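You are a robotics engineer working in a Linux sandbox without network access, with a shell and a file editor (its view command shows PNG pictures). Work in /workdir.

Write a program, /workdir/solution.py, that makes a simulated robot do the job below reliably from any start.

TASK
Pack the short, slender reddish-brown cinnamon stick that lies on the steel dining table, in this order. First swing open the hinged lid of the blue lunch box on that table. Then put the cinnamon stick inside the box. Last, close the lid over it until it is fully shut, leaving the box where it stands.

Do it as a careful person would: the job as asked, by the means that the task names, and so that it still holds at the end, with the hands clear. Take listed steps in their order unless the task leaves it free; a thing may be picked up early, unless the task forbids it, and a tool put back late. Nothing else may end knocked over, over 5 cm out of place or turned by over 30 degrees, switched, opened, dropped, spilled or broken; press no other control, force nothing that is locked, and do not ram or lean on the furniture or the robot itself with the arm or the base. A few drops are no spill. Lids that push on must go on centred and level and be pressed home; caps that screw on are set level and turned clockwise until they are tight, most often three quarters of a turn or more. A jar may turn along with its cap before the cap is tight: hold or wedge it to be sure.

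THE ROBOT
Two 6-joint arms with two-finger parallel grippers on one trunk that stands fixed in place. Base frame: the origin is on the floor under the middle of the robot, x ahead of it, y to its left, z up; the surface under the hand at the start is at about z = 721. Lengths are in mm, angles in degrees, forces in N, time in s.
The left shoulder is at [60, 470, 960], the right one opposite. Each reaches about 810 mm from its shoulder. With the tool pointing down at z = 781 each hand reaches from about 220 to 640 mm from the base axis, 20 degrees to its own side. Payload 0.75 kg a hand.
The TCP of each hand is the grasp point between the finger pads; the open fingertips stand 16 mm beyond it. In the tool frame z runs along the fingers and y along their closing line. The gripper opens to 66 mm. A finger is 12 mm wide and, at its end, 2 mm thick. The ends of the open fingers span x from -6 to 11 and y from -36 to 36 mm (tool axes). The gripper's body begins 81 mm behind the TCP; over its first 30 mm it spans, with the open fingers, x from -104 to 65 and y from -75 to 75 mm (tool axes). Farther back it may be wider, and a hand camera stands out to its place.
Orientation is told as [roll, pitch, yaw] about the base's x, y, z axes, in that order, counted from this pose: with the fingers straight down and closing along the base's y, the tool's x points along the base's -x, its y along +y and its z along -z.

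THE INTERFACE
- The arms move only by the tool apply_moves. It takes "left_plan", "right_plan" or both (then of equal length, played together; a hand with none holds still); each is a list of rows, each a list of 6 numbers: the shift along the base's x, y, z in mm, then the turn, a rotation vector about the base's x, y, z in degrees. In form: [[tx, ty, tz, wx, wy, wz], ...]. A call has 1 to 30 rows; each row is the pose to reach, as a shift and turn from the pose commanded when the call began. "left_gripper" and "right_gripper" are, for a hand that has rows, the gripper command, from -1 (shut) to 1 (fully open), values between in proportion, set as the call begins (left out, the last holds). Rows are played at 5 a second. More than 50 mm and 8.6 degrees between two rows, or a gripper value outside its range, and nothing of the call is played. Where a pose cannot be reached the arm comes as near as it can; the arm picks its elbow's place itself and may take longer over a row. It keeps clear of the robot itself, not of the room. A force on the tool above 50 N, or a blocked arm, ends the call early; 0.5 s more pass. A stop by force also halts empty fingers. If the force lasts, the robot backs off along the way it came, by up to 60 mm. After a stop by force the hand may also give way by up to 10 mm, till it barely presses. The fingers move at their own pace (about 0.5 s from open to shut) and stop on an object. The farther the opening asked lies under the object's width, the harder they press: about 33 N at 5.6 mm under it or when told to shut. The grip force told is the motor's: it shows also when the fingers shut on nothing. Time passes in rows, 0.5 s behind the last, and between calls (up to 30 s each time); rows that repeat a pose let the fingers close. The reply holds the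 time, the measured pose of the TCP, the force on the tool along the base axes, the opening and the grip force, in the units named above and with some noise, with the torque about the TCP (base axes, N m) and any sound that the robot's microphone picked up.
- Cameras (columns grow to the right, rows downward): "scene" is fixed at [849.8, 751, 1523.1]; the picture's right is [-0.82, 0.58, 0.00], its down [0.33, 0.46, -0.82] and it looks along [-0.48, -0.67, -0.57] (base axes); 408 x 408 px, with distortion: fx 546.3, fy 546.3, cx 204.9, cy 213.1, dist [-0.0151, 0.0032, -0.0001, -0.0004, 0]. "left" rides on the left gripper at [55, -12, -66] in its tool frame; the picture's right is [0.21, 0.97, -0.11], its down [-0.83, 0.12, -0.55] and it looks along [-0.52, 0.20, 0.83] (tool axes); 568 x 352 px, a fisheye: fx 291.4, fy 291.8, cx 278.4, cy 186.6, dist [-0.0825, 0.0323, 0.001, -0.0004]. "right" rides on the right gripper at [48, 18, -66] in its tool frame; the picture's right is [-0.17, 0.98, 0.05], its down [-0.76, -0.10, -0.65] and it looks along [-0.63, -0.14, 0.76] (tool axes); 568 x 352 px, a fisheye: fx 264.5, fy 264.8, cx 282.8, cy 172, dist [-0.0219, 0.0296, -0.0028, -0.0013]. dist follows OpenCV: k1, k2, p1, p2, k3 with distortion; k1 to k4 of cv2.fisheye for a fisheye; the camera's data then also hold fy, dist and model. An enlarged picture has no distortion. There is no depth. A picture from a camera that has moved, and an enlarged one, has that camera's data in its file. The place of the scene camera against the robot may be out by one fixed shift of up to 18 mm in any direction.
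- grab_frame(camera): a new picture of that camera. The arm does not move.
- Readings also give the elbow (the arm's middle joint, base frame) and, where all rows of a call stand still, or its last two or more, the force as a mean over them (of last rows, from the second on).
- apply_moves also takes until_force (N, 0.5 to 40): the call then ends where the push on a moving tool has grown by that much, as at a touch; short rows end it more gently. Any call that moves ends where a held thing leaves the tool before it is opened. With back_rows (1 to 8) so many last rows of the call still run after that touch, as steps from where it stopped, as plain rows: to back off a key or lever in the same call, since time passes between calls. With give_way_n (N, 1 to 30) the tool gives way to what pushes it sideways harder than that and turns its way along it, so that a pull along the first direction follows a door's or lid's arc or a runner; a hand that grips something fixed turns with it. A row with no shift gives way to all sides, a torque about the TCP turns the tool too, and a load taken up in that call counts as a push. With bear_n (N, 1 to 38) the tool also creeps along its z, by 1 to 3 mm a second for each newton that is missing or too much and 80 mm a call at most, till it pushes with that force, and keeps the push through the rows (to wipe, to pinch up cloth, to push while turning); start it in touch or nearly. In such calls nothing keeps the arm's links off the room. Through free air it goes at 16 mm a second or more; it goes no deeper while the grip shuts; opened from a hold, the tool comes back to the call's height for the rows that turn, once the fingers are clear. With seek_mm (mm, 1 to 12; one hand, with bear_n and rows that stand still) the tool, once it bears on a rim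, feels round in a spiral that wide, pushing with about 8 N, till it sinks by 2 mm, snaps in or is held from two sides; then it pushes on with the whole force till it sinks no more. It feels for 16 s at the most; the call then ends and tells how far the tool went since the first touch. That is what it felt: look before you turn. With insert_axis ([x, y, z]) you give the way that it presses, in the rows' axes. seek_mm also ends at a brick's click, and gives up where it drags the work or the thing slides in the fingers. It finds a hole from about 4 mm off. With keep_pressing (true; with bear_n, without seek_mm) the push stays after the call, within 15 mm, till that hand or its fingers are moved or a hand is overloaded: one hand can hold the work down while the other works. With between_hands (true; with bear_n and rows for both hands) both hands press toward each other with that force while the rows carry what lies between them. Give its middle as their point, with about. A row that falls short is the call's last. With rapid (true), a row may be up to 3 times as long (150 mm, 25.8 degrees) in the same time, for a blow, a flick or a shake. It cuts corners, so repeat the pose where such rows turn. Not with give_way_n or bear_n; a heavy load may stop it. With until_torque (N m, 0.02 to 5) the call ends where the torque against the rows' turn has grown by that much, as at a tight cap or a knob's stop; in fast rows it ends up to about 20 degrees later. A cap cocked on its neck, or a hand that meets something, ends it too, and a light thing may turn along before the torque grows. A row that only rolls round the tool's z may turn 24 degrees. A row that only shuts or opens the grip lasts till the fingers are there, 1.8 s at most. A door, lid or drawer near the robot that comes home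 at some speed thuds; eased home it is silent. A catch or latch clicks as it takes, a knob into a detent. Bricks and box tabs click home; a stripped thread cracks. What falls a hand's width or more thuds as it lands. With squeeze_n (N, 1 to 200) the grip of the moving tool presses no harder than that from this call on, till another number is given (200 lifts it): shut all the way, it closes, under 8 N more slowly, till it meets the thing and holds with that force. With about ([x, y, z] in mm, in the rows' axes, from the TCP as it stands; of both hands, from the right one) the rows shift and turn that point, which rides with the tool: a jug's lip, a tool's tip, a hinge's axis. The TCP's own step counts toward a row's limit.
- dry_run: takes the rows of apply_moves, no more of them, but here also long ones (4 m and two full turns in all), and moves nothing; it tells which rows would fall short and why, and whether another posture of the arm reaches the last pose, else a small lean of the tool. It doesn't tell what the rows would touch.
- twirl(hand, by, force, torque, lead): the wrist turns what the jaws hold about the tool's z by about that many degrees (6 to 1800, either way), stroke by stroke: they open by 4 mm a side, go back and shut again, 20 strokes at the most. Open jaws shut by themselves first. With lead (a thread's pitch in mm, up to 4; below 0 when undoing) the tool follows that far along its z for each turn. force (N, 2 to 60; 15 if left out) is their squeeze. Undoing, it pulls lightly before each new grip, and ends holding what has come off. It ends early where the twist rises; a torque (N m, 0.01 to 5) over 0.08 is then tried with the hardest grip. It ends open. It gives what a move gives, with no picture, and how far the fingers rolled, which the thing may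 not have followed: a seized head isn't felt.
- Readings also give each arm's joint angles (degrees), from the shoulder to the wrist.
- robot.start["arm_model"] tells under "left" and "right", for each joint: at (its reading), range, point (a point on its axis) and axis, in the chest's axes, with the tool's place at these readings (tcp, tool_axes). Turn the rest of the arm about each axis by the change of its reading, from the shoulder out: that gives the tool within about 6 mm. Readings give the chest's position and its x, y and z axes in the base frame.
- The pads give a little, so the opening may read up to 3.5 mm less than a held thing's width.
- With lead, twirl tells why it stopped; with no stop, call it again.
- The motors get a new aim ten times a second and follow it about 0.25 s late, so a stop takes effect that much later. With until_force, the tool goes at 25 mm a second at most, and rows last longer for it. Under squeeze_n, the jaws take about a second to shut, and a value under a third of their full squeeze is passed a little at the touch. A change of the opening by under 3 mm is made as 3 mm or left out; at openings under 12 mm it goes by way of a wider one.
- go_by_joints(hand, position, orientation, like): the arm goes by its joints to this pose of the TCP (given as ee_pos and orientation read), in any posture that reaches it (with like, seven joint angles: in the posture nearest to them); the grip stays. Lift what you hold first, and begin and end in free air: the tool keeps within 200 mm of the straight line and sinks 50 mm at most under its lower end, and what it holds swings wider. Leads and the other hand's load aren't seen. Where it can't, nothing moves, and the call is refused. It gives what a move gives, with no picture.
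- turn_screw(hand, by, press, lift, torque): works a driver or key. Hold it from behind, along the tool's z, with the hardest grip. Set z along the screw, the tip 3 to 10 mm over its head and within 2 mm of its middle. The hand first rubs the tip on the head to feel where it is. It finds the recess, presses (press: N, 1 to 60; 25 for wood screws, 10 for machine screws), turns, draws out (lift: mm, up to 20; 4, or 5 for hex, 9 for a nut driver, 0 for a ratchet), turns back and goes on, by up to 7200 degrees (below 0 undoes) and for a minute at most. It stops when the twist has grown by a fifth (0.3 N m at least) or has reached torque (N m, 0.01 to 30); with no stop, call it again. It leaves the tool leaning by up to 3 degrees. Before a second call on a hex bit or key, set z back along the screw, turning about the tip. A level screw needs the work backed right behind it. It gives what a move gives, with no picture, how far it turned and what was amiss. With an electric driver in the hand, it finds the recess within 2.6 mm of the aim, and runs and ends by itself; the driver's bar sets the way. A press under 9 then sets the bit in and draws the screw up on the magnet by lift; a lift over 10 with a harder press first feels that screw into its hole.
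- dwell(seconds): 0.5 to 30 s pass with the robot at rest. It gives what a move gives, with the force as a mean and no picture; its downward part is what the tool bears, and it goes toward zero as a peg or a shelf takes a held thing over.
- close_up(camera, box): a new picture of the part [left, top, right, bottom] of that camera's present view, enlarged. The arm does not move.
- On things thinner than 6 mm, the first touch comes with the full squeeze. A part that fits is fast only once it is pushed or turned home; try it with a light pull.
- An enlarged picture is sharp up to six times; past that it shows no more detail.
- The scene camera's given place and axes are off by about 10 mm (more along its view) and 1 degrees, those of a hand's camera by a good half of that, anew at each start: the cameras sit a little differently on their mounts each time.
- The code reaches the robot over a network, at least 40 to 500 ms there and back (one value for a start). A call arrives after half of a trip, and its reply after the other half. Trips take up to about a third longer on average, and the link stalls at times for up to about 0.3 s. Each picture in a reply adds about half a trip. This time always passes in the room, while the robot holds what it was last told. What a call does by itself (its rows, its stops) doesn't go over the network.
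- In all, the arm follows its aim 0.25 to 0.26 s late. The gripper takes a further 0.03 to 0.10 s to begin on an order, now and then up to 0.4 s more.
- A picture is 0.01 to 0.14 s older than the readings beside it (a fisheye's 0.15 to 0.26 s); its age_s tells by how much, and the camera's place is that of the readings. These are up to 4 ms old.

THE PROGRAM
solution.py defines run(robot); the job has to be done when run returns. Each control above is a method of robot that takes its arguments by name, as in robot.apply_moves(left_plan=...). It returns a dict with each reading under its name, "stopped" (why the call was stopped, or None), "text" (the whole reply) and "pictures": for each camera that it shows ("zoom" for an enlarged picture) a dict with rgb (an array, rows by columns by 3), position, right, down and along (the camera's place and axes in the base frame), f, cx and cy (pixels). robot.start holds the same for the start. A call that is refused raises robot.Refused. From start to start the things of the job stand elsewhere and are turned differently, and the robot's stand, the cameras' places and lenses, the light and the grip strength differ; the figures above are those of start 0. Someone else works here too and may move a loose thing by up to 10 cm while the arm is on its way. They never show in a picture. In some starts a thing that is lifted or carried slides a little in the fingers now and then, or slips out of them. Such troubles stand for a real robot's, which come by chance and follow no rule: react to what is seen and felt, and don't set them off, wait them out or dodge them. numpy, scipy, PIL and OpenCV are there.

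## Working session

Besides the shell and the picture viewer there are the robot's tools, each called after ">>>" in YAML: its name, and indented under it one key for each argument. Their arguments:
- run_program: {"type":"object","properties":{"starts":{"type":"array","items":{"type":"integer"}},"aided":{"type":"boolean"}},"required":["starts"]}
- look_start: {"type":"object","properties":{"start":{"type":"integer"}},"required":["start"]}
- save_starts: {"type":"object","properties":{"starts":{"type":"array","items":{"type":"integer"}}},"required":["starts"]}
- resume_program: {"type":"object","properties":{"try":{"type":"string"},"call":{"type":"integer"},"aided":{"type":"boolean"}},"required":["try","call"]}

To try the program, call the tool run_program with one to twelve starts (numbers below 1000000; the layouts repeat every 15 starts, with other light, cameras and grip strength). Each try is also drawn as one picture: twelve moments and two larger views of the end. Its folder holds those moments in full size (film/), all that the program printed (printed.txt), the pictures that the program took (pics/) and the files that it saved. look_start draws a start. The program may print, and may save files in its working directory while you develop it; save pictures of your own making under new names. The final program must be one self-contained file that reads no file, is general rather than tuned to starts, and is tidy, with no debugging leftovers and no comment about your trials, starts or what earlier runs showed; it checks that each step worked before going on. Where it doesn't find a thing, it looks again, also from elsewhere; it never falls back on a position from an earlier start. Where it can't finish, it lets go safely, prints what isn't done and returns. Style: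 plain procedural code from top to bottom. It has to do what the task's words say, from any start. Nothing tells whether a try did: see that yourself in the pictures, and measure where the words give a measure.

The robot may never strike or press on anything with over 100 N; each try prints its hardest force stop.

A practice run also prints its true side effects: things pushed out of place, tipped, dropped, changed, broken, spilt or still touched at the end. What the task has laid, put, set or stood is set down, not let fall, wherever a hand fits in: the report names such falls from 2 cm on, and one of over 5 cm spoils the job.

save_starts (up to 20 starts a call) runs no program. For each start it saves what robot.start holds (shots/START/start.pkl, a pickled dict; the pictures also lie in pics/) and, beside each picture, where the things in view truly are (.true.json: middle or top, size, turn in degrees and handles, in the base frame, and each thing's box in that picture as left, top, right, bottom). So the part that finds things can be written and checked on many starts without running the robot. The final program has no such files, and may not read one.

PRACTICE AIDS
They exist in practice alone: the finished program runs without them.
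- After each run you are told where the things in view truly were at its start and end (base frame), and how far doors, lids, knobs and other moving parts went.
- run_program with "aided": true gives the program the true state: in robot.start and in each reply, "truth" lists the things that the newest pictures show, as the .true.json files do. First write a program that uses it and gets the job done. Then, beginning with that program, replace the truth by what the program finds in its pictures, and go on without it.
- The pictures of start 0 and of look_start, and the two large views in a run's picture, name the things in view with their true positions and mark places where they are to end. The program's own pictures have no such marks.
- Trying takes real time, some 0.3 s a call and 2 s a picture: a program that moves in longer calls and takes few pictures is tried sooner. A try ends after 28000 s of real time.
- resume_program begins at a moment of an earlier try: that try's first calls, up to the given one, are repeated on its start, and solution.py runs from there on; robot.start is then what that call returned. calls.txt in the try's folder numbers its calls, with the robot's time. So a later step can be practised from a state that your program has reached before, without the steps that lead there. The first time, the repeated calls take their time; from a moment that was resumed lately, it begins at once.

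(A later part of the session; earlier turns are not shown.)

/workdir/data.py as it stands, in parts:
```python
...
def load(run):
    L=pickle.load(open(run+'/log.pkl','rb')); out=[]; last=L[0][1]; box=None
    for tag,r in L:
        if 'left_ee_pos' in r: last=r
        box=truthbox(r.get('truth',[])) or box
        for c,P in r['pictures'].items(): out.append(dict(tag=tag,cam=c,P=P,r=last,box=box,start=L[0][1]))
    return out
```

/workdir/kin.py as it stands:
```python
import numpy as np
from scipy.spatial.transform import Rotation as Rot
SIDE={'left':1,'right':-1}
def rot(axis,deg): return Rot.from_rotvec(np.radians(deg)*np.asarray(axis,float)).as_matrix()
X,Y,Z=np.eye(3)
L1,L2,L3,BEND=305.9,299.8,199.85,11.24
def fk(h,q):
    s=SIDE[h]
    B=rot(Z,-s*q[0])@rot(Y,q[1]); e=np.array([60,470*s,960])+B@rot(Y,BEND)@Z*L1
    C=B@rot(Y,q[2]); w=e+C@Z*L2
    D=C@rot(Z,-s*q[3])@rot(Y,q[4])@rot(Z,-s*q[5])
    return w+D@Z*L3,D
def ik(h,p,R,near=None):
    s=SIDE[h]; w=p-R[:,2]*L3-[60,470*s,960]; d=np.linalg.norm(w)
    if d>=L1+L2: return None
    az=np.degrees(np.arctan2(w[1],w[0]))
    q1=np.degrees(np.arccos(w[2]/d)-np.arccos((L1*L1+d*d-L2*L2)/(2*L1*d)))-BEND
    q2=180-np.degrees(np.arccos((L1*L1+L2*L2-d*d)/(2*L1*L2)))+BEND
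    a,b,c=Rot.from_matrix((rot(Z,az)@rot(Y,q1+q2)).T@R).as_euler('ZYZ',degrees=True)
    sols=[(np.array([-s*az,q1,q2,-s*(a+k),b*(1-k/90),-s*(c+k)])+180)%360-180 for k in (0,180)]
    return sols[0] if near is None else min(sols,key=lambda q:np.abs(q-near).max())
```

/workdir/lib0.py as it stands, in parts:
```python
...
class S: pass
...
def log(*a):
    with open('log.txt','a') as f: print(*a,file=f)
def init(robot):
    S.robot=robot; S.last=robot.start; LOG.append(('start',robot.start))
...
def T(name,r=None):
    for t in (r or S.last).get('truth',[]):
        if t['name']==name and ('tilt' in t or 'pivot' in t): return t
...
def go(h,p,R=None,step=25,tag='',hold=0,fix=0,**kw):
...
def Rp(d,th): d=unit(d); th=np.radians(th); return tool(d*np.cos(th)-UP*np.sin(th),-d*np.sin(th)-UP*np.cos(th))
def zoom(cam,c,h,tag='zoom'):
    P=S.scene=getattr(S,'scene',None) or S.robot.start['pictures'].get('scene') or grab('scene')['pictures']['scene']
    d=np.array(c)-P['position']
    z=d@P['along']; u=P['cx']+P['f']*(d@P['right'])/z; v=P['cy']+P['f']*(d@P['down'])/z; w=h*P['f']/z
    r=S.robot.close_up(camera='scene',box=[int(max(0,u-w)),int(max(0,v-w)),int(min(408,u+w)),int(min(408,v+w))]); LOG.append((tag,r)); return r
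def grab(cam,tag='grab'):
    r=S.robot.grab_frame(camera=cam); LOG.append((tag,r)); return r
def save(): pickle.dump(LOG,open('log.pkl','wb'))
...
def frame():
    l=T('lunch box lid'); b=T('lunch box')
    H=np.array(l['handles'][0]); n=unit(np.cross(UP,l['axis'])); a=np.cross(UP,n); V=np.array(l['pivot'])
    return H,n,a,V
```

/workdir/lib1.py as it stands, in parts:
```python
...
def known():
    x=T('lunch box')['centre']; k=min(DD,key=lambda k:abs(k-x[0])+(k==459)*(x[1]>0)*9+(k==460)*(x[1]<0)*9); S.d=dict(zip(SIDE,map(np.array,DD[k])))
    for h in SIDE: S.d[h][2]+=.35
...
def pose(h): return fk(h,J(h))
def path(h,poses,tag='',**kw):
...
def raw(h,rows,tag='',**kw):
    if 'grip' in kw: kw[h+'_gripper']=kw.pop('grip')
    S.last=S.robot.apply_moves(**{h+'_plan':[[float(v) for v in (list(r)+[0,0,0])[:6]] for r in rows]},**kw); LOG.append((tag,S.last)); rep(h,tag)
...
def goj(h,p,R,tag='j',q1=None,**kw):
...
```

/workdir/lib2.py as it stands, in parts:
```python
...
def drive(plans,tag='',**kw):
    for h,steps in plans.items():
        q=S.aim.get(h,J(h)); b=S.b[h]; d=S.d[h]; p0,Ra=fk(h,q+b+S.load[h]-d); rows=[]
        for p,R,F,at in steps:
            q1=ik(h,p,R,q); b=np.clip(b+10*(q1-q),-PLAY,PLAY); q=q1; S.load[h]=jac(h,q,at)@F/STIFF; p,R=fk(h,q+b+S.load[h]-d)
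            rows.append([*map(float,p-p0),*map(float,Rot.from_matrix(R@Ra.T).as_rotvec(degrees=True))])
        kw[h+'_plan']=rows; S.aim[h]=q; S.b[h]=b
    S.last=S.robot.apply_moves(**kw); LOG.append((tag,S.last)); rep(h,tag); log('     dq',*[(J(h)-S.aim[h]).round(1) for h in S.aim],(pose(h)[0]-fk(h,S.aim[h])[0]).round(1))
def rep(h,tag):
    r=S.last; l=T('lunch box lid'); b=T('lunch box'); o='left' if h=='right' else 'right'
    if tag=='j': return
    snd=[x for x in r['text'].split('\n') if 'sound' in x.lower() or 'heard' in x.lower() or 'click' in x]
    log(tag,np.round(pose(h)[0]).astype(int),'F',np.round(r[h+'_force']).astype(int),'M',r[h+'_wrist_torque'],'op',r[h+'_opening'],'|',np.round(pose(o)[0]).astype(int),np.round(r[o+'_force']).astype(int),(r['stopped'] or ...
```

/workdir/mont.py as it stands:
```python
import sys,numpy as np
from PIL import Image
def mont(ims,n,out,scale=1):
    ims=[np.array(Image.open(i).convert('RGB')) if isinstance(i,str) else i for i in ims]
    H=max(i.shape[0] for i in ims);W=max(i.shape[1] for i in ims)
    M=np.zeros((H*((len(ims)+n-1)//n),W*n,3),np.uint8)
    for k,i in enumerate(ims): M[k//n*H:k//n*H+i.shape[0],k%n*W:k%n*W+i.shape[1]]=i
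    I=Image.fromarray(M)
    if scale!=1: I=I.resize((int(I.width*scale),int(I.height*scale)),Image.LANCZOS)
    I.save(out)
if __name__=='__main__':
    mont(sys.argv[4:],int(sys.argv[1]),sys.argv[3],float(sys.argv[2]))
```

```bash
cd /workdir && d=$(ls -d runs/* | tail -1); cat $d/log.txt; python3 mont.py 5 0.55 pics/a.png $d/pics/*zoom.png
```

```text
   q [ 29.  37.  92.  78.  49. 153.] [ 29.  37.  93.  78.  48. 154.]
   q [ 31.  48.  88.  86.  47. 145.] [ 31.  48.  88.  85.  47. 145.]
 [464  39 786] F [-11   9   8] M [-0.07, 0.08, -0.38] op 66.1 | [ 314 -163 1084] [7 8 8]  lid (-0.0, 768.0) ([499, -23, 740], 0.0, 0)
    err [-0.5  0.2 -1.2] [-0.1  0.2 -0. ] [ 33.  51.  84.  86.  46. 146.]
   q [ 16.  45.  84.  72.  78. -86.] [ 16.  45.  85.  72.  78. -86.]
   q [ 19.  59.  78.  76.  74. -93.] [ 19.  59.  78.  76.  74. -93.]
 [ 469 -103  764] F [-18  -9  10] M [0.3, 0.15, 0.24] op 31.8 | [464  39 785] [-11  10   7]  lid (-0.0, 768.0) ([499, -23, 740], 0.0, 0)
    err [ 1.2  0.1 -1.1] [-0.1 -0.4  0.1] [ 22.  62.  73.  77.  72. -91.]
pre [ 465 -101  763] F [ 15  -5 -10] M [0.13, 0.07, 0.29] op 32.2 | [464  40 784] [ 0 11 -3]  lid (-0.0, 768.0) ([499, -23, 740], -3.0, 0)
     dq [ 0.   0.3 -0.2 -0.6 -0.2 -0.6] [ 0.4  0.2  0.2  0.2 -0.1 -0.1] [-3.5  2.4 -2.4]
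r32 [ 464 -101  761] F [ 19  -5 -10] M [0.08, 0.17, 0.5] op 32.2 | [464  40 784] [-1 10 -4]  lid (0.0, 768.0) ([498, -24, 740], -4.0, 0)
     dq [ 0.   0.3 -0.2 -0.5 -0.2 -0.6] [ 0.4  0.5  0.1  0.1 -0.1 -0.1] [-3.9  2.1 -4.7]
r26 [ 465 -101  762] F [ 17  -6 -10] M [0.05, 0.16, 0.47] op 32.2 | [464  40 784] [ 0 12 -4]  lid (0.0, 768.0) ([499, -23, 740], -3.0, 0)
     dq [ 0.   0.3 -0.2 -0.5 -0.2 -0.6] [ 0.3  0.4 -0.2 -0.2 -0.1  0.6] [-2.2  1.8 -3.4]
squeeze [ 464 -101  762] F [  9 -27  -4] M [-0.33, 0.0, 0.4] op 32.5 | [464  40 784] [ 4 28  1]  lid (0.0, 769.0) ([499, -23, 740], -3.0, 0)
     dq [ 0.1  0.3 -0.2 -0.6 -0.3 -0.7] [ 0.4  0.3  0.2  0.1 -0.2  0.2] [-3.3  2.  -3.3]
r20 [ 467 -102  764] F [ 18 -24  -7] M [0.07, 0.21, 0.46] op 32.5 | [464  40 784] [ 4 28 -1]  lid (0.0, 768.0) ([500, -22, 740], -2.0, 0)
     dq [ 0.   0.3 -0.3 -0.8 -0.2 -0.4] [ 0.1  0.6 -0.7 -0.1  0.2  0.9] [ 0.8  1.3 -1.9]
r14 [ 468 -102  766] F [ 20 -23  -7] M [0.01, 0.25, 0.45] op 32.2 | [464  40 784] [ 3 27 -1]  lid (-0.0, 768.0) ([500, -22, 740], -1.0, 0)
     dq [ 0.1  0.3 -0.2 -0.7 -0.2 -0.3] [-0.1  0.6 -1.  -0.4  0.5  1.5] [ 2.   1.  -0.5]
r8 [ 468 -103  768] F [ 19 -24  -8] M [0.05, 0.2, 0.49] op 32.2 | [463  39 784] [ 3 28  0]  lid (-0.0, 768.0) ([501, -22, 740], 0.0, 0)
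     dq [ 0.1  0.3 -0.1 -0.7 -0.2 -0.3] [-0.3  0.4 -0.8 -0.   0.7  0.7] [ 3.1 -0.2  1.2]
r2 [ 468 -104  769] F [ 18 -25  -6] M [0.16, 0.42, 0.46] op 32.2 | [463  39 784] [ 3 27  0]  lid (0.1, 769.0) ([501, -22, 740], 0.0, 0)
     dq [ 0.2  0.3 -0.1 -0.7 -0.2 -0.2] [-0.5  0.3 -0.9 -0.4  0.9  2. ] [ 4.  -1.1  2.4]
r-4 [ 467 -104  771] F [ 17 -29  -3] M [-0.03, 0.14, 0.77] op 32.2 | [463  39 783] [ 5 27 -1]  lid (3.1, 776.0) ([501, -22, 741], 0.0, 0)
     dq [ 0.2  0.3 -0.2 -0.9 -0.2 -0. ] [-0.5 -0.  -0.8 -1.   0.9  0.6] [ 3.5 -0.8  4.5]
r-10 [ 466 -104  773] F [ 15 -29  -3] M [0.08, 0.22, 0.8] op 32.5 | [463  39 783] [ 4 28 -1]  lid (3.9, 778.0) ([500, -22, 740], 0.0, 0)
     dq [ 0.2  0.3 -0.1 -0.8 -0.2 -0.2] [-0.6 -0.2 -1.  -2.   1.1  1.2] [ 3.3 -0.6  6.3]
r-16 [ 466 -104  774] F [ 13 -32  -1] M [-0.01, 0.22, 0.9] op 32.2 | [463  39 783] [-3 32  1]  lid (5.1, 781.0) ([501, -21, 740], 0.0, 0)
     dq [ 0.2  0.2 -0.1 -0.9 -0.3 -0.3] [-0.6 -0.4 -0.7 -1.3  1.   0.4] [ 4.  -0.8  7.9]
r-22 [ 469 -104  776] F [ 14 -32   0] M [-0.5, 0.21, 0.57] op 31.8 | [463  39 783] [-3 32  2]  lid (5.9, 783.0) ([503, -20, 740], 2.0, 0)
     dq [ 0.2  0.3 -0.1 -1.  -0.3 -0.3] [-0.8 -0.6 -0.9 -1.7  0.8  1. ] [ 6.8 -1.2 10. ]
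```

View /workdir/pics/a.png

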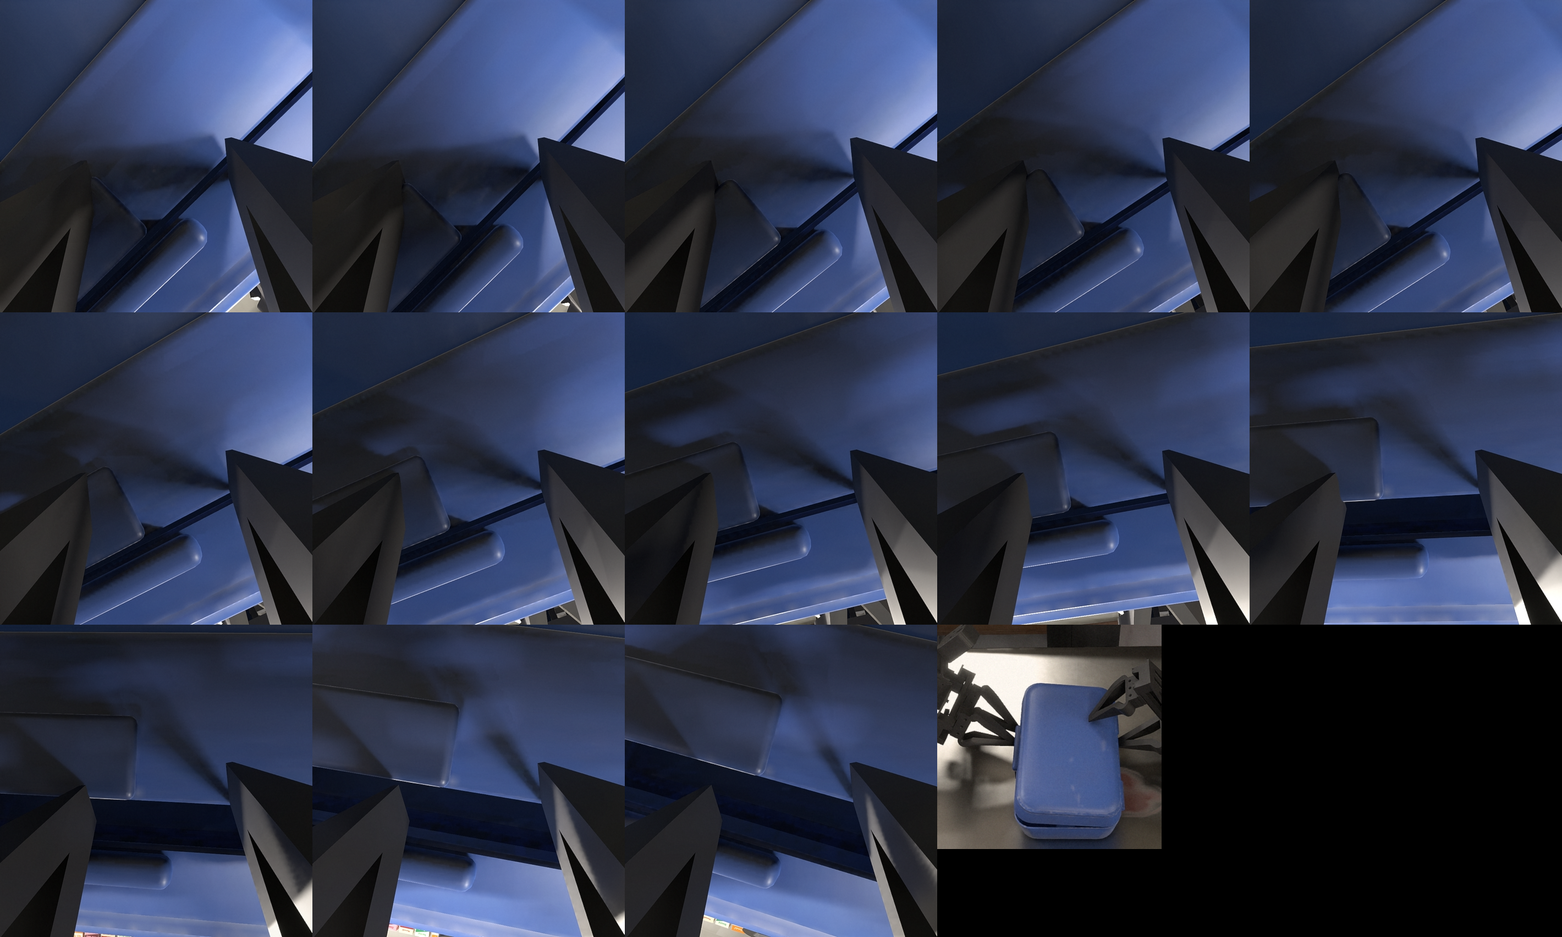

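```bash
cd /workdir && tail -5 runs/030_start11/calls.txt && cat > e21.py <<'E'
def run(robot):
    init(robot); 
    try:
        S.last=robot.dwell(seconds=.5); known()
        H,n,a,V=frame(); h='right'; o='left'
        raw(o,[-n*k for k in range(5,65,5)],'Bback')
        raw(o,[-n*k for k in range(5,35,5)],'Bback')
        raw(h,[n*k for k in range(5,45,5)],'Aback')
        S.last=robot.dwell(seconds=2); rep(h,'dwell')
        zoom('scene',H-n*60,150)
    finally: save()
E
cat > e21.py <<'E'
def run(robot):
    init(robot); known()
    try:
        H,n,a,V=frame(); b=T('lunch box'); tz=b['foot_top_z'][0]; sc=b['size'][0]/200; C=np.r_[b['centre'][:2],tz]
        h='right' if n[1]<0 else 'left'; s=SIDE[h]; o='left' if h=='right' else 'right'
        e=a*np.sign(-a[0]); op=32
        Rb=Rp(n,32)@rot(Z,-90*s); lo=np.sign(-Rb[2,1]); cb=np.array([3.4,31.5*lo,16])
        tb=C-n*(64.6*sc-1)+e*30*sc+UP*33; pb=tb-Rb@cb
        goj(o,pb+UP*80-n*40,Rb,grip=1); goj(o,pb-n*20+UP*8,Rb); go(o,pb,Rb,step=4)
        P=C+n*(65.8*sc+1)+e*34*sc+UP*40*sc; ca=np.array([-1.25,0,16]); d=-n
        sg=np.sign(np.cross(d,e)[2])
        def at(r,dz=0,push=0):
            R=rot(d,r*sg)@Rp(d,28); return P+UP*dz+d*push-R@ca,R
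        pa,R=at(38)
        goj(h,pa-d*50+UP*100,R,grip=op/33-1); goj(h,pa-d*25+UP*4,R); go(h,pa+d*3,R,step=4)
        def both(ks,r,tag,dz=0): drive({o:[(pb,Rb,-d*k-UP*k*.35,cb) for k in ks],h:[(*at(r,dz,3),d*k-UP*k*.2,ca) for k in ks]},tag)
        both((3,6,9,12),38,'pre')
        drive({h:[(*at(k,0,3),d*12-UP*2.4,ca) for k in np.arange(36.5,25.9,-1.5)]},f'r')
        both(np.linspace(14,32,8),26,'squeeze')
        drive({h:[(*at(k,0,3),d*32-UP*6.4,ca) for k in np.arange(24.5,7.9,-1.5)]},f'r')
        for r in range(7,-7,-1):
            drive({h:[(*at(r,0,3),d*32-UP*6.4,ca)]},f'r{r}')
        both(np.linspace(28,0,8),r,'ease',5)
        drive({h:[(*at(r,5,k),d*0,ca) for k in range(0,-30,-3)]},f'back')
        S.last=robot.dwell(seconds=2); rep(h,'dwell'); grab(h)
        zoom('scene',H-n*60,150)
    finally: save()
E
cat kin.py lib0.py lib1.py lib2.py e21.py > solution.py
```

```text
29 40.5 s apply_moves
30 40.7 s close_up
31 42.2 s apply_moves
32 42.4 s close_up
33 42.6 s close_up
```

>>> run_program:
  starts: [11]
  aided: true

```text
start 11: the program ran to its end; ended at 50 s after 30 calls; force stops 0; side effects: none; picture: runs/031_start11/film.png
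truly, at the start (base frame, mm): lunch box lid middle [499.0, -25.0, 785.0], turned to -0.0 degrees (shut 0.0, open 105.0); cinnamon quill middle [331.0, 141.0, 725.0], turned 64.0 degrees; chopstick middle [478.0, 206.0, 722.0], turned -5.0 degrees; chopstick middle [474.0, 241.0, 722.0], turned 3.0 degrees; used rice bowl middle [433.0, 347.0, 746.0], turned -72.0 degrees; lunch box middle [499.0, -23.0, 740.0], turned 0.0 degrees; table drawer middle [408.0, 102.0, 622.0], slid to 0.0 (shut 0.0, open 255.0)
truly, at the end (base frame, mm): lunch box lid middle [496.0, -22.0, 788.0], turned to 2.6 degrees (shut 0.0, open 105.0); cinnamon quill middle [331.0, 141.0, 725.0], turned 64.0 degrees; lunch box middle [496.0, -21.0, 740.0], turned 0.0 degrees; chopstick middle [478.0, 206.0, 722.0], turned -5.0 degrees; table drawer middle [408.0, 102.0, 622.0], slid to 0.0 (shut 0.0, open 255.0); chopstick middle [474.0, 241.0, 722.0], turned 3.0 degrees; used rice bowl middle [433.0, 347.0, 746.0], turned -72.0 degrees
truly, parts that move: lunch box lid turns from 0 (shut) to 105 (open) degrees: -0 at the start, -0 to 3.6 on the way, 2.6 at the end; table drawer slides from 0 (shut) to 255 (open) mm: 0 at the start, 0 to 0 on the way, 0 at the end
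```

```bash
cd /workdir && d=$(ls -d runs/* | tail -1); cat $d/log.txt | tail -42; tail -22 $d/calls.txt
```

```text
    err [ 1.  -0.1 -1.2] [ 0.2 -0.5  0.1] [ 22.  62.  74.  77.  72. -91.]
pre [ 463 -101  762] F [ 17  -4 -10] M [-0.02, -0.02, 0.19] op 32.2 | [463  40 783] [ 8  5 -7]  lid (-0.0, 768.0) ([498, -23, 740], -3.0, 0)
     dq [ 0.1  0.2  0.4  0.3 -0.3 -0.7] [ 0.5  0.2 -0.  -0.5 -0.   0.3] [-4.6  2.5 -2.7]
r [ 465 -101  762] F [ 18  -6 -10] M [0.01, 0.18, 0.47] op 32.2 | [463  40 782] [ 7  7 -5]  lid (0.0, 768.0) ([498, -23, 740], -3.0, 0)
     dq [ 0.1  0.2  0.4 -0.  -0.3 -0.6] [ 0.4  0.5 -0.7 -0.9 -0.   1.2] [-2.1  2.1 -3.6]
squeeze [ 464 -100  762] F [ 10 -27  -4] M [-0.35, 0.0, 0.36] op 32.5 | [463  40 782] [ 9 24 -1]  lid (0.0, 769.0) ([498, -22, 740], -3.0, 0)
     dq [ 0.1  0.3  0.4 -0.  -0.3 -0.8] [ 0.5  0.3 -0.1 -0.3 -0.4  0.4] [-2.9  2.7 -3.3]
r [ 467 -102  768] F [ 20 -24  -7] M [0.07, 0.24, 0.41] op 32.2 | [462  40 782] [12 21 -4]  lid (-0.0, 768.0) ([500, -20, 740], 0.0, 0)
     dq [ 0.1  0.3  0.4 -0.1 -0.3 -0.5] [-0.1  0.3 -0.8 -0.3  0.5  1.3] [2.1 1.1 1.3]
r7 [ 467 -102  768] F [ 19 -23  -6] M [0.05, 0.19, 0.45] op 32.2 | [462  40 782] [13 21 -3]  lid (-0.0, 768.0) ([500, -20, 740], 0.0, 0)
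     dq [ 0.1  0.3  0.4 -0.1 -0.3 -0.5] [-0.   0.2 -0.8 -0.6  0.3  1.5] [2.3 1.1 1.6]
r6 [ 467 -102  768] F [ 19 -24  -7] M [0.06, 0.25, 0.46] op 32.2 | [462  40 782] [13 22 -3]  lid (-0.0, 768.0) ([500, -20, 740], 0.0, 0)
     dq [ 0.1  0.3  0.4 -0.1 -0.3 -0.5] [-0.1  0.2 -0.8 -0.3  0.4  1.4] [2.4 1.  1.8]
r5 [ 468 -102  769] F [ 20 -24  -7] M [0.06, 0.22, 0.45] op 32.2 | [462  40 782] [11 21 -1]  lid (-0.0, 768.0) ([500, -20, 740], 0.0, 0)
     dq [ 0.1  0.3  0.4 -0.1 -0.3 -0.5] [-0.1  0.2 -1.1 -0.8  0.4  1.8] [3.  1.3 2.2]
r4 [ 467 -102  769] F [ 17 -23  -6] M [0.2, 0.24, 0.34] op 32.2 | [462  40 782] [13 22 -2]  lid (-0.0, 768.0) ([500, -20, 740], 0.0, 0)
     dq [ 0.1  0.3  0.4 -0.1 -0.3 -0.5] [-0.1  0.2 -0.7 -0.   0.4  0.9] [2.9 1.2 2.5]
r3 [ 467 -102  769] F [ 19 -24  -5] M [0.14, 0.36, 0.4] op 32.2 | [462  40 782] [13 22 -2]  lid (0.0, 769.0) ([500, -20, 740], 0.0, 0)
     dq [ 0.1  0.3  0.4 -0.1 -0.3 -0.5] [-0.1  0.2 -1.  -0.7  0.4  2.1] [3.  1.1 2.6]
r2 [ 467 -102  769] F [ 20 -24  -7] M [0.17, 0.48, 0.45] op 31.8 | [462  40 782] [12 20 -2]  lid (0.1, 769.0) ([500, -20, 740], 0.0, 0)
     dq [ 0.1  0.3  0.4 -0.1 -0.3 -0.5] [-0.1  0.  -0.7 -0.5  0.2  2.4] [2.7 0.9 2.5]
r1 [ 467 -102  769] F [ 17 -24  -5] M [-0.2, 0.56, 0.27] op 32.2 | [462  40 782] [11 22 -2]  lid (0.1, 769.0) ([500, -20, 741], 0.0, 0)
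     dq [ 0.1  0.3  0.4 -0.1 -0.3 -0.5] [-0.2  0.2 -0.9 -0.5  0.6  2.5] [3.  1.  2.7]
r0 [ 467 -102  769] F [ 19 -24  -6] M [0.27, 0.81, 0.59] op 32.2 | [462  40 782] [12 21 -3]  lid (0.1, 769.0) ([500, -20, 741], 0.0, 0)
     dq [ 0.1  0.3  0.4 -0.1 -0.3 -0.5] [-0.2  0.2 -0.9 -0.6  0.7  3.2] [2.7 0.8 2.8]
r-1 [ 466 -102  770] F [ 17 -25  -5] M [0.27, 0.87, 0.63] op 32.2 | [462  40 782] [12 21 -3]  lid (0.1, 770.0) ([500, -20, 742], 0.0, 1)
     dq [ 0.2  0.3  0.5 -0.  -0.4 -0.5] [-0.2  0.1 -0.8 -0.4  0.8  3.3] [2.4 0.7 3.4]
r-2 [ 466 -103  770] F [ 18 -26  -5] M [0.19, 0.93, 0.59] op 32.2 | [462  40 782] [12 21 -2]  lid (0.2, 771.0) ([500, -20, 742], 0.0, 1)
     dq [ 0.2  0.3  0.5 -0.  -0.4 -0.5] [-0.3  0.2 -1.1 -1.   1.1  3.7] [2.5 0.7 3.6]
r-3 [ 466 -103  771] F [ 16 -28  -3] M [0.21, 0.82, 0.73] op 32.2 | [462  40 781] [13 23 -3]  lid (0.5, 772.0) ([500, -20, 742], 0.0, 1)
     dq [ 0.2  0.3  0.4 -0.1 -0.3 -0.4] [-0.3 -0.  -1.  -1.2  0.8  3.5] [2.7 0.6 4.3]
r-4 [ 467 -102  770] F [ 17 -25  -7] M [0.17, 0.02, 0.38] op 32.2 | [461  40 781] [ 6 24 -2]  lid (3.6, 779.0) ([500, -20, 741], 0.0, 1)
     dq [ 0.2  0.3  0.6 -0.1 -0.3 -0.3] [-0.2  0.  -0.9 -1.   0.6  0.8] [2.9 1.1 4. ]
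r-5 [ 467 -102  769] F [ 18 -25  -6] M [0.0, -0.09, 0.5] op 31.8 | [460  40 781] [ 7 24 -2]  lid (2.6, 775.0) ([499, -20, 741], 0.0, 0)
     dq [ 0.3  0.3  0.5 -0.2 -0.3 -0.3] [-0.2  0.2 -0.9 -0.8  0.4  0.3] [3.  0.7 2.2]
r-6 [ 466 -103  768] F [ 18 -25  -6] M [0.06, -0.08, 0.49] op 32.2 | [460  40 781] [ 8 24 -3]  lid (2.6, 775.0) ([499, -20, 741], 0.0, 0)
     dq [ 0.3  0.3  0.5 -0.2 -0.3 -0.3] [-0.1  0.1 -0.8 -0.9  0.   0.6] [2.8 0.5 1.4]
ease [ 462 -103  768] F [ 13   6 -12] M [0.16, 0.04, 0.2] op 31.8 | [462  42 781] [ 3 -3 -8]  lid (2.6, 775.0) ([496, -21, 740], 0.0, 0)
     dq [ 0.   0.3  0.7  0.  -0.2 -0.3] [ 0.1  0.3 -0.6 -1.7 -0.4  1.2] [-1.3  0.4 -3.5]
back [ 463 -133  770] F [ 13   6 -12] M [-0.33, -0.05, -0.34] op 31.8 | [462  42 781] [ 3 -3 -8]  lid (2.6, 775.0) ([496, -21, 740], 0.0, 0)
     dq [-0.   0.2  0.7  0.  -0.2 -0.4] [-0.   0.2 -0.7 -1.6 -0.1  1.2] [-0.1 -0.1 -1.8]
dwell [ 463 -133  770] F [ 13   6 -11] M [-0.33, -0.05, -0.32] op 31.8 | [462  42 781] [ 3 -4 -8]  lid (2.6, 775.0) ([496, -21, 740], 0.0, 0)
9 24.8 s apply_moves
10 27.0 s apply_moves
11 30.1 s apply_moves
12 30.9 s apply_moves
13 31.8 s apply_moves
14 32.7 s apply_moves
15 33.6 s apply_moves
16 34.5 s apply_moves
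17 35.3 s apply_moves
18 36.2 s apply_moves
19 37.0 s apply_moves
20 37.9 s apply_moves
21 38.7 s apply_moves
22 39.6 s apply_moves
23 40.4 s apply_moves
24 41.3 s apply_moves
25 42.1 s apply_moves
26 44.6 s apply_moves
27 47.2 s apply_moves
28 49.9 s dwell
29 50.1 s grab_frame
30 50.3 s close_up
```

```bash
cd /workdir && cat > e22.py <<'E'
def run(robot):
    init(robot)
    try:
        S.last=robot.dwell(seconds=.5); known()
        H,n,a,V=frame(); b=T('lunch box'); tz=b['foot_top_z'][0]; sc=b['size'][0]/200; C=np.r_[b['centre'][:2],tz]
        h='right'; o='left'; s=-1; d=-n
        p,R=pose(o); go(o,p-n*30,R,step=8); goj(o,p-n*130+UP*150,R)
        p,R=pose(h); go(h,p+n*30+UP*50,R)
        R0_=Rp(d,18)@rot(Z,90*s); lo=np.sign(-R0_[2,1]); op=50; c=np.array([3.4,(op/2-1.5)*lo,16]); ax=np.cross(n,UP)
        def at(ang,depth,k=.6):
            R=rot(ax,ang*k)@R0_; return V+rot(ax,ang)@(n*(133.3*sc-depth)-UP*1)-R@c,R
        goj(h,at(1.5,-30)[0]+UP*20,R0_,grip=op/33-1); go(h,*at(1.5,-20),fix=2,step=8); grab(h)
        go(h,*at(1.5,4),step=4); grab(h)
        path(h,[at(x,4+(x-1.5)*.7) for x in np.linspace(3,15,9)],'15'); grab(h)
        for a0 in range(15,105,15):
            path(h,[at(x,14) for x in np.linspace(a0+3,a0+15,5)],str(a0+15))
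        grab(h); zoom('scene',V+UP*40,150)
        for a0 in range(105,15,-15):
            path(h,[at(x,14) for x in np.linspace(a0-3,a0-15,5)],str(a0-15))
        S.last=robot.dwell(seconds=2); rep(h,'dwell')
        path(h,[at(x,4+(x-1.5)*.7) for x in np.linspace(13,2,9)],'2'); go(h,*at(2,-25),step=5)
        p,R=pose(h); go(h,p+UP*90+n*20,R)
        R=Rp(rot(Z,-45)@d,80); t=C+n*47*sc+UP*68.5*sc; p=t-R[:,2]*16
        goj(h,p+UP*40,R,grip=-1); go(h,p+UP*5,R,step=6)
        for f in range(5,45,5):
            drive({h:[(p+UP*3,R,-UP*k,np.array([0,0,16])) for k in (f-2.5,f)]},f'f{f}'); log(S.last['text'][:200] if 'click' in S.last['text'] else '')
        drive({h:[(p+UP*3,R,-UP*k,np.array([0,0,16])) for k in (30,20,10,0)]+[(p+UP*k,R,UP*0,np.array([0,0,16])) for k in (10,20,40)]},'up')
        zoom('scene',H-n*60,150)
    finally: save()
E
cat kin.py lib0.py lib1.py lib2.py e22.py > solution.py
```

```text
(no output)
```

>>> resume_program:
  try: "031_start11"
  call: 28
  aided: true

```text
start 11: the program crashed; ended at 78 s after 15 calls; force stops 0; side effects: lunch box lid is still touched; picture: runs/032_start11/film.png
truly, at the start (base frame, mm): lunch box lid middle [499.0, -25.0, 785.0], turned to -0.0 degrees (shut 0.0, open 105.0); cinnamon quill middle [331.0, 141.0, 725.0], turned 64.0 degrees; chopstick middle [478.0, 206.0, 722.0], turned -5.0 degrees; chopstick middle [474.0, 241.0, 722.0], turned 3.0 degrees; used rice bowl middle [433.0, 347.0, 746.0], turned -72.0 degrees; lunch box middle [499.0, -23.0, 740.0], turned 0.0 degrees; table drawer middle [408.0, 102.0, 622.0], slid to 0.0 (shut 0.0, open 255.0)
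truly, at the end (base frame, mm): lunch box lid middle [496.0, 17.0, 820.0], turned to 32.8 degrees (shut 0.0, open 105.0); cinnamon quill middle [331.0, 141.0, 725.0], turned 64.0 degrees; lunch box top [497.0, -4.0, 723.0], turned 1.0 degrees; lunch box middle [497.0, -4.0, 740.0], turned 1.0 degrees; chopstick middle [478.0, 206.0, 722.0], turned -5.0 degrees; chopstick middle [474.0, 241.0, 722.0], turned 3.0 degrees; used rice bowl middle [433.0, 347.0, 746.0], turned -72.0 degrees; table drawer middle [408.0, 102.0, 622.0], slid to 0.0 (shut 0.0, open 255.0)
truly, parts that move: lunch box lid turns from 0 (shut) to 105 (open) degrees: -0 at the start, -0 to 32.8 on the way, 32.8 at the end; table drawer slides from 0 (shut) to 255 (open) mm: 0 at the start, 0 to 0 on the way, 0 at the end
Traceback (most recent call last):
  File "solution.py", line 171, in run
    path(h,[at(x,14) for x in np.linspace(a0+3,a0+15,5)],str(a0+15))
    ~~~~^^^^^^^^^^^^^^^^^^^^^^^^^^^^^^^^^^^^^^^^^^^^^^^^^^^^^^^^^^^^
  File "solution.py", line 113, in path
    q1=ik(h,p,R,q); b=np.clip(b+10*(q1-q),-PLAY,PLAY); q=q1; p,R=fk(h,q+b-d)
                                    ~~^~
TypeError: unsupported operand type(s) for -: 'NoneType' and 'float'
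```

```bash
cd /workdir && d=$(ls -d runs/* | tail -1); cat $d/log.txt | cut -c1-230; python3 mont.py 3 0.8 pics/a.png $(ls $d/pics/*.png | tail -6)
```

```text
 [466  70 790] F [ 13  -9 -11] M [0.35, -0.18, 0.19] op 66.1 | [ 463 -133  770] [ 13   6 -12]  lid (2.6, 775.0) ([496, -21, 740], 0.0, 0)
    err [ 4.1 -1.3  8.9] [-0.7 -0.6  0.6] [ 30.  48.  90.  87.  47. 142.]
   q [ 18.  24. 101.  70.  59. 156.] [ 18.  25.  99.  69.  60. 157.]
 [ 466 -162  827] F [ 14   6 -10] M [-0.27, -0.13, -0.3] op 31.8 | [465 170 935] [15 -7 -7]  lid (2.6, 775.0) ([496, -21, 740], 0.0, 0)
    err [2.8 1.7 7.8] [ 0.4 -1.  -0. ] [  18.   39.  103.   87.   55. -143.]
   q [ 20.  50.  90.  93.  64. 132.] [ 20.  50.  90.  92.  63. 133.]
 [ 492 -116  794] F [-14  -7   8] M [0.21, 0.06, 0.34] op 50.0 | [465 170 935] [16 -7 -7]  lid (2.6, 775.0) ([496, -21, 740], 0.0, 0)
    err [-0.8 -1.1  0. ] [-0.4  0.2  0.2] [ 21.  53.  88.  93.  62. 132.]
 [492 -92 792] F [-13  -7   8] M [0.16, 0.02, 0.35] op 50.0 | [465 170 935] [15 -7 -6]  lid (2.6, 775.0) ([496, -19, 740], 0.0, 0)
    err [-0.2 -0.7 -1. ] [ 0.  -0.  -0.4] [ 24.  54.  86.  96.  60. 132.]
15 [493 -74 816] F [-3 -2 -8] M [0.28, 0.14, 0.22] op 50.0 | [465 170 935] [14 -7 -7]  lid (9.3, 791.0) ([496, -9, 740], 1.0, 0)
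30 [495 -57 851] F [-2 -2 -9] M [0.19, 0.22, 0.27] op 50.0 | [465 170 935] [16 -7 -7]  lid (24.4, 826.0) ([498, -5, 740], 2.0, 0)
45 [490 -44 866] F [-2 -2 -8] M [0.1, -0.02, -0.08] op 50.0 | [465 170 935] [15 -7 -6]  lid (32.1, 842.0) ([497, -4, 740], 1.0, 0)
60 [491 -44 868] F [ 5  1 -8] M [0.01, 0.05, 0.06] op 50.0 | [465 170 935] [15 -6 -6]  lid (32.7, 843.0) ([497, -4, 740], 1.0, 0)
```

View /workdir/pics/a.png

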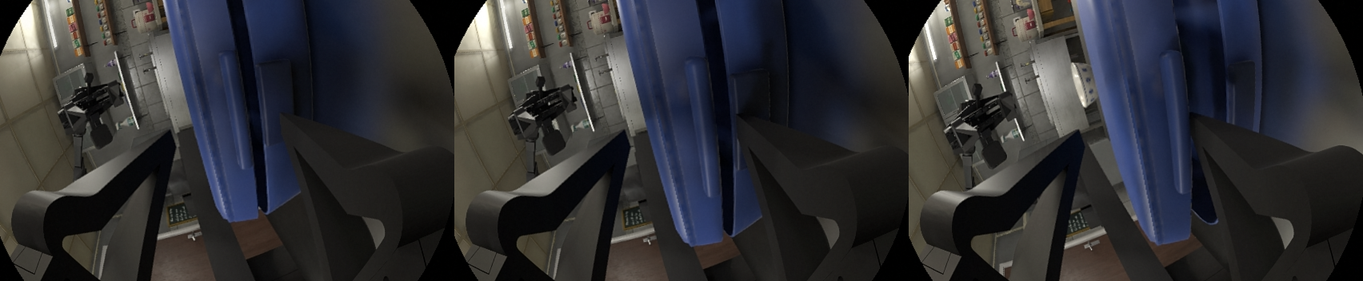

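```bash
cd /workdir && python3 -c "
import pickle
L=pickle.load(open('runs/032_start11/log.pkl','rb'))
for t,r in L[-3:]: print(t, r['text'][:1100]); print([k for k in r if k not in r['text']])
"
```

```text
30 time_s: 75.3
left_ee_pos: [465.2, 165.5, 931.2]
left_orientation: [56.6, -0.8, 179.4]
left_force: [15.5, -6.8, -6.6]
left_wrist_torque: [0.04, -0.17, 0.32]
left_opening: 66.1
left_finger_force: 0.0
left_joint angles: [18.7, 25.1, 0.0, 98.4, 68.0, 59.1, 158.9]
left_elbow: [232.0, 411.9, 1206.0]
right_ee_pos: [504.1, -61.4, 855.7]
right_orientation: [-56.5, -1.2, 179.2]
right_force: [-1.8, -2.0, -8.7]
right_wrist_torque: [0.19, 0.22, 0.27]
right_opening: 50.0
right_finger_force: 0.5
right_joint angles: [28.6, 45.0, 0.0, 78.2, 71.7, 50.4, 163.6]
right_elbow: [283.1, -348.0, 1130.0]
right joints allow a turn about the tool's z of: [10.0, -340.0]
chest position: [0.0, 0.1, 960.0]
chest axes: [[1.0, 0.0, 0.0], [0.0, 1.0, 0.0], [0.0, 0.0, 1.0]]
['stopped', 'text', 'truth', 'pictures']
45 time_s: 76.7
left_ee_pos: [465.2, 165.5, 931.2]
left_orientation: [56.6, -0.8, 179.4]
left_force: [15.3, -6.9, -5.7]
left_wrist_torque: [0.06, -0.18, 0.32]
left_opening: 66.1
left_finger_force: 0.1
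left_joint angles: [18.7, 25.1, 0.0, 98.4, 68.0, 59.1, 158.9]
left_elbow: [232.0, 411.9, 1206.0]
right_ee_pos: [498.5, -48.5, 870.2]
right_orientation: [-51.2, -1.3, -180.0]
right_force: [-1.9, -2.3, -7.9]
right_wrist_torque: [0.1, -0.02, -0.08]
right_opening: 50.0
right_finger_force: 0.5
right_joint angles: [31.1, 43.6, 0.0, 74.3, 61.2, 50.3, 175.0]
right_elbow: [274.0, -340.9, 1136.0]
right hand out of reach, approached as far as the arm can: row 4 (row 4: joint 6 at its end (1 is at the shoulder); short by 14.0 mm and 4.0 degrees)
right joints allow a turn about the tool's z of: [0.0, -350.0]
chest position: [0.0, 0.1, 960.0]
chest axes: [[1.0, 0.0, 0.0], [0.0, 1.0, 0.0], [0.0, 0.0, 1.0]]
['stopped', 'text', 'truth', 'pictures']
60 time_s: 77.6
left_ee_pos: [465.2, 165.5, 931.2]
left_orientation: [56.6, -0.8, 179.4]
left_force: [14.9, -6.5, -5.6]
left_wrist_torque: [0.03, -0.21, 0.38]
left_opening: 66.1
left_finger_force: 0.1
left_joint angles: [18.7, 25.1, 0.0, 98.4, 68.0, 59.1, 158.9]
left_elbow: [232.0, 411.9, 1206.0]
right_ee_pos: [499.3, -48.2, 871.6]
right_orientation: [-51.2, -1.1, 180.0]
right_force: [4.7, 0.9, -8.4]
right_wrist_torque: [0.01, 0.05, 0.06]
right_opening: 50.0
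right_finger_force: 0.5
right_joint angles: [31.1, 43.6, 0.0, 74.0, 61.0, 50.3, 175.3]
right_elbow: [274.0, -340.9, 1136.0]
right hand out of reach, approached as far as the arm can: row 1 (row 1: joint 6 at its end (1 is at the shoulder); short by 25.0 mm and 6.0 degrees)
right joints allow a turn about the tool's z of: [0.0, -350.0]
chest position: [0.0, 0.1, 960.0]
chest axes: [[1.0, 0.0, 0.0], [0.0, 1.0, 0.0], [0.0, 0.0, 1.0]]
['stopped', 'text', 'truth', 'pictures']
```

```bash
cd /workdir && python3 - <<'E'
s=open('e22.py').read()
s=s.replace("R0_=Rp(d,18)@rot(Z,90*s)","R0_=Rp(rot(Z,-20)@d,18)@rot(Z,-90*s)").replace("ang,depth,k=.6","ang,depth,k=.45").replace("(n*(133.3*sc-depth)-UP*1)-R@c","(n*(133.3*sc-depth)-UP*3)-X*15-R@c")
s=s.replace("at(x,4+(x-1.5)*.7) for x in np.linspace(3,15,9)","at(x,np.interp(x,[8,15],[2,14])) for x in np.linspace(3,15,9)").replace("at(1.5,4)","at(1.5,2)")
open('e22.py','w').write(s)
E
cat kin.py lib0.py lib1.py lib2.py e22.py > solution.py
```

```text
(no output)
```

>>> resume_program:
  try: "031_start11"
  call: 28
  aided: true

```text
start 11: the program crashed; ended at 75 s after 16 calls; force stops 0; side effects: lunch box was pushed out of place; lunch box lid is still touched; picture: runs/033_start11/film.png
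truly, at the start (base frame, mm): lunch box lid middle [499.0, -25.0, 785.0], turned to -0.0 degrees (shut 0.0, open 105.0); cinnamon quill middle [331.0, 141.0, 725.0], turned 64.0 degrees; chopstick middle [478.0, 206.0, 722.0], turned -5.0 degrees; chopstick middle [474.0, 241.0, 722.0], turned 3.0 degrees; used rice bowl middle [433.0, 347.0, 746.0], turned -72.0 degrees; lunch box middle [499.0, -23.0, 740.0], turned 0.0 degrees; table drawer middle [408.0, 102.0, 622.0], slid to 0.0 (shut 0.0, open 255.0)
truly, at the end (base frame, mm): lunch box lid middle [507.0, 94.0, 835.0], turned to 56.8 degrees (shut 0.0, open 105.0); cinnamon quill middle [331.0, 141.0, 725.0], turned 64.0 degrees; lunch box top [497.0, 47.0, 723.0], turned -12.0 degrees; lunch box middle [497.0, 47.0, 740.0], turned -12.0 degrees; chopstick middle [478.0, 206.0, 722.0], turned -5.0 degrees; chopstick middle [474.0, 241.0, 722.0], turned 3.0 degrees; used rice bowl middle [433.0, 347.0, 746.0], turned -72.0 degrees
truly, parts that move: lunch box lid turns from 0 (shut) to 105 (open) degrees: -0 at the start, -0 to 56.8 on the way, 56.8 at the end; table drawer slides from 0 (shut) to 255 (open) mm: 0 at the start, 0 to 0 on the way, 0 at the end
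Traceback (most recent call last):
  File "solution.py", line 171, in run
    path(h,[at(x,14) for x in np.linspace(a0+3,a0+15,5)],str(a0+15))
    ~~~~^^^^^^^^^^^^^^^^^^^^^^^^^^^^^^^^^^^^^^^^^^^^^^^^^^^^^^^^^^^^
  File "solution.py", line 113, in path
    q1=ik(h,p,R,q); b=np.clip(b+10*(q1-q),-PLAY,PLAY); q=q1; p,R=fk(h,q+b-d)
                                    ~~^~
TypeError: unsupported operand type(s) for -: 'NoneType' and 'float'
```

```bash
cd /workdir && d=$(ls -d runs/* | tail -1); cat $d/log.txt | sed 's/ M \[.*lid/ lid/' | cut -c1-230; python3 mont.py 3 0.8 pics/a.png $(ls $d/pics/*.png | tail -6)
```

```text
 [466  70 790] F [ 13  -9 -11] lid (2.6, 775.0) ([496, -21, 740], 0.0, 0)
    err [ 4.1 -1.3  8.9] [-0.7 -0.6  0.6] [ 30.  48.  90.  87.  47. 142.]
   q [ 18.  24. 101.  70.  59. 156.] [ 18.  25.  99.  69.  60. 157.]
 [ 466 -162  827] F [ 14   6 -10] lid (2.6, 775.0) ([496, -21, 740], 0.0, 0)
    err [2.8 1.7 7.8] [ 0.4 -1.  -0. ] [  18.   39.  103.   87.   55. -143.]
   q [ 25.  43. 108. 123.  54. -65.] [ 25.  42. 109. 123.  51. -64.]
 [ 481 -116  791] F [-10  -5   8] lid (2.6, 775.0) ([496, -21, 740], 0.0, 0)
    err [-0.5 -0.4 -0. ] [ 0.   0.4 -0.1] [ 26.  47. 106. 125.  53. -66.]
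 [481 -95 789] F [-11  -8   8] lid (2.6, 775.0) ([496, -18, 740], 0.0, 0)
    err [-0.  -0.8 -1.4] [ 0.1  0.  -0.1] [ 29.  48. 103. 127.  51. -66.]
15 [482 -76 815] F [ -3  -3 -10] lid (8.8, 790.0) ([498, -4, 740], -2.0, 0)
30 [483 -60 850] F [ -2  -3 -10] lid (23.6, 824.0) ([499, -1, 740], -2.0, 0)
45 [482 -38 876] F [-1 -2 -9] lid (35.1, 848.0) ([498, 3, 740], -3.0, 0)
60 [482 -10 899] F [-15 -13   2] lid (47.3, 869.0) ([497, 7, 740], -4.0, 0)
75 [482  21 907] F [-16 -18  -1] lid (53.0, 878.0) ([497, 22, 740], -8.0, 0)
90 [483  58 911] F [-20 -24  -2] lid (56.8, 883.0) ([497, 47, 740], -12.0, 0)
```

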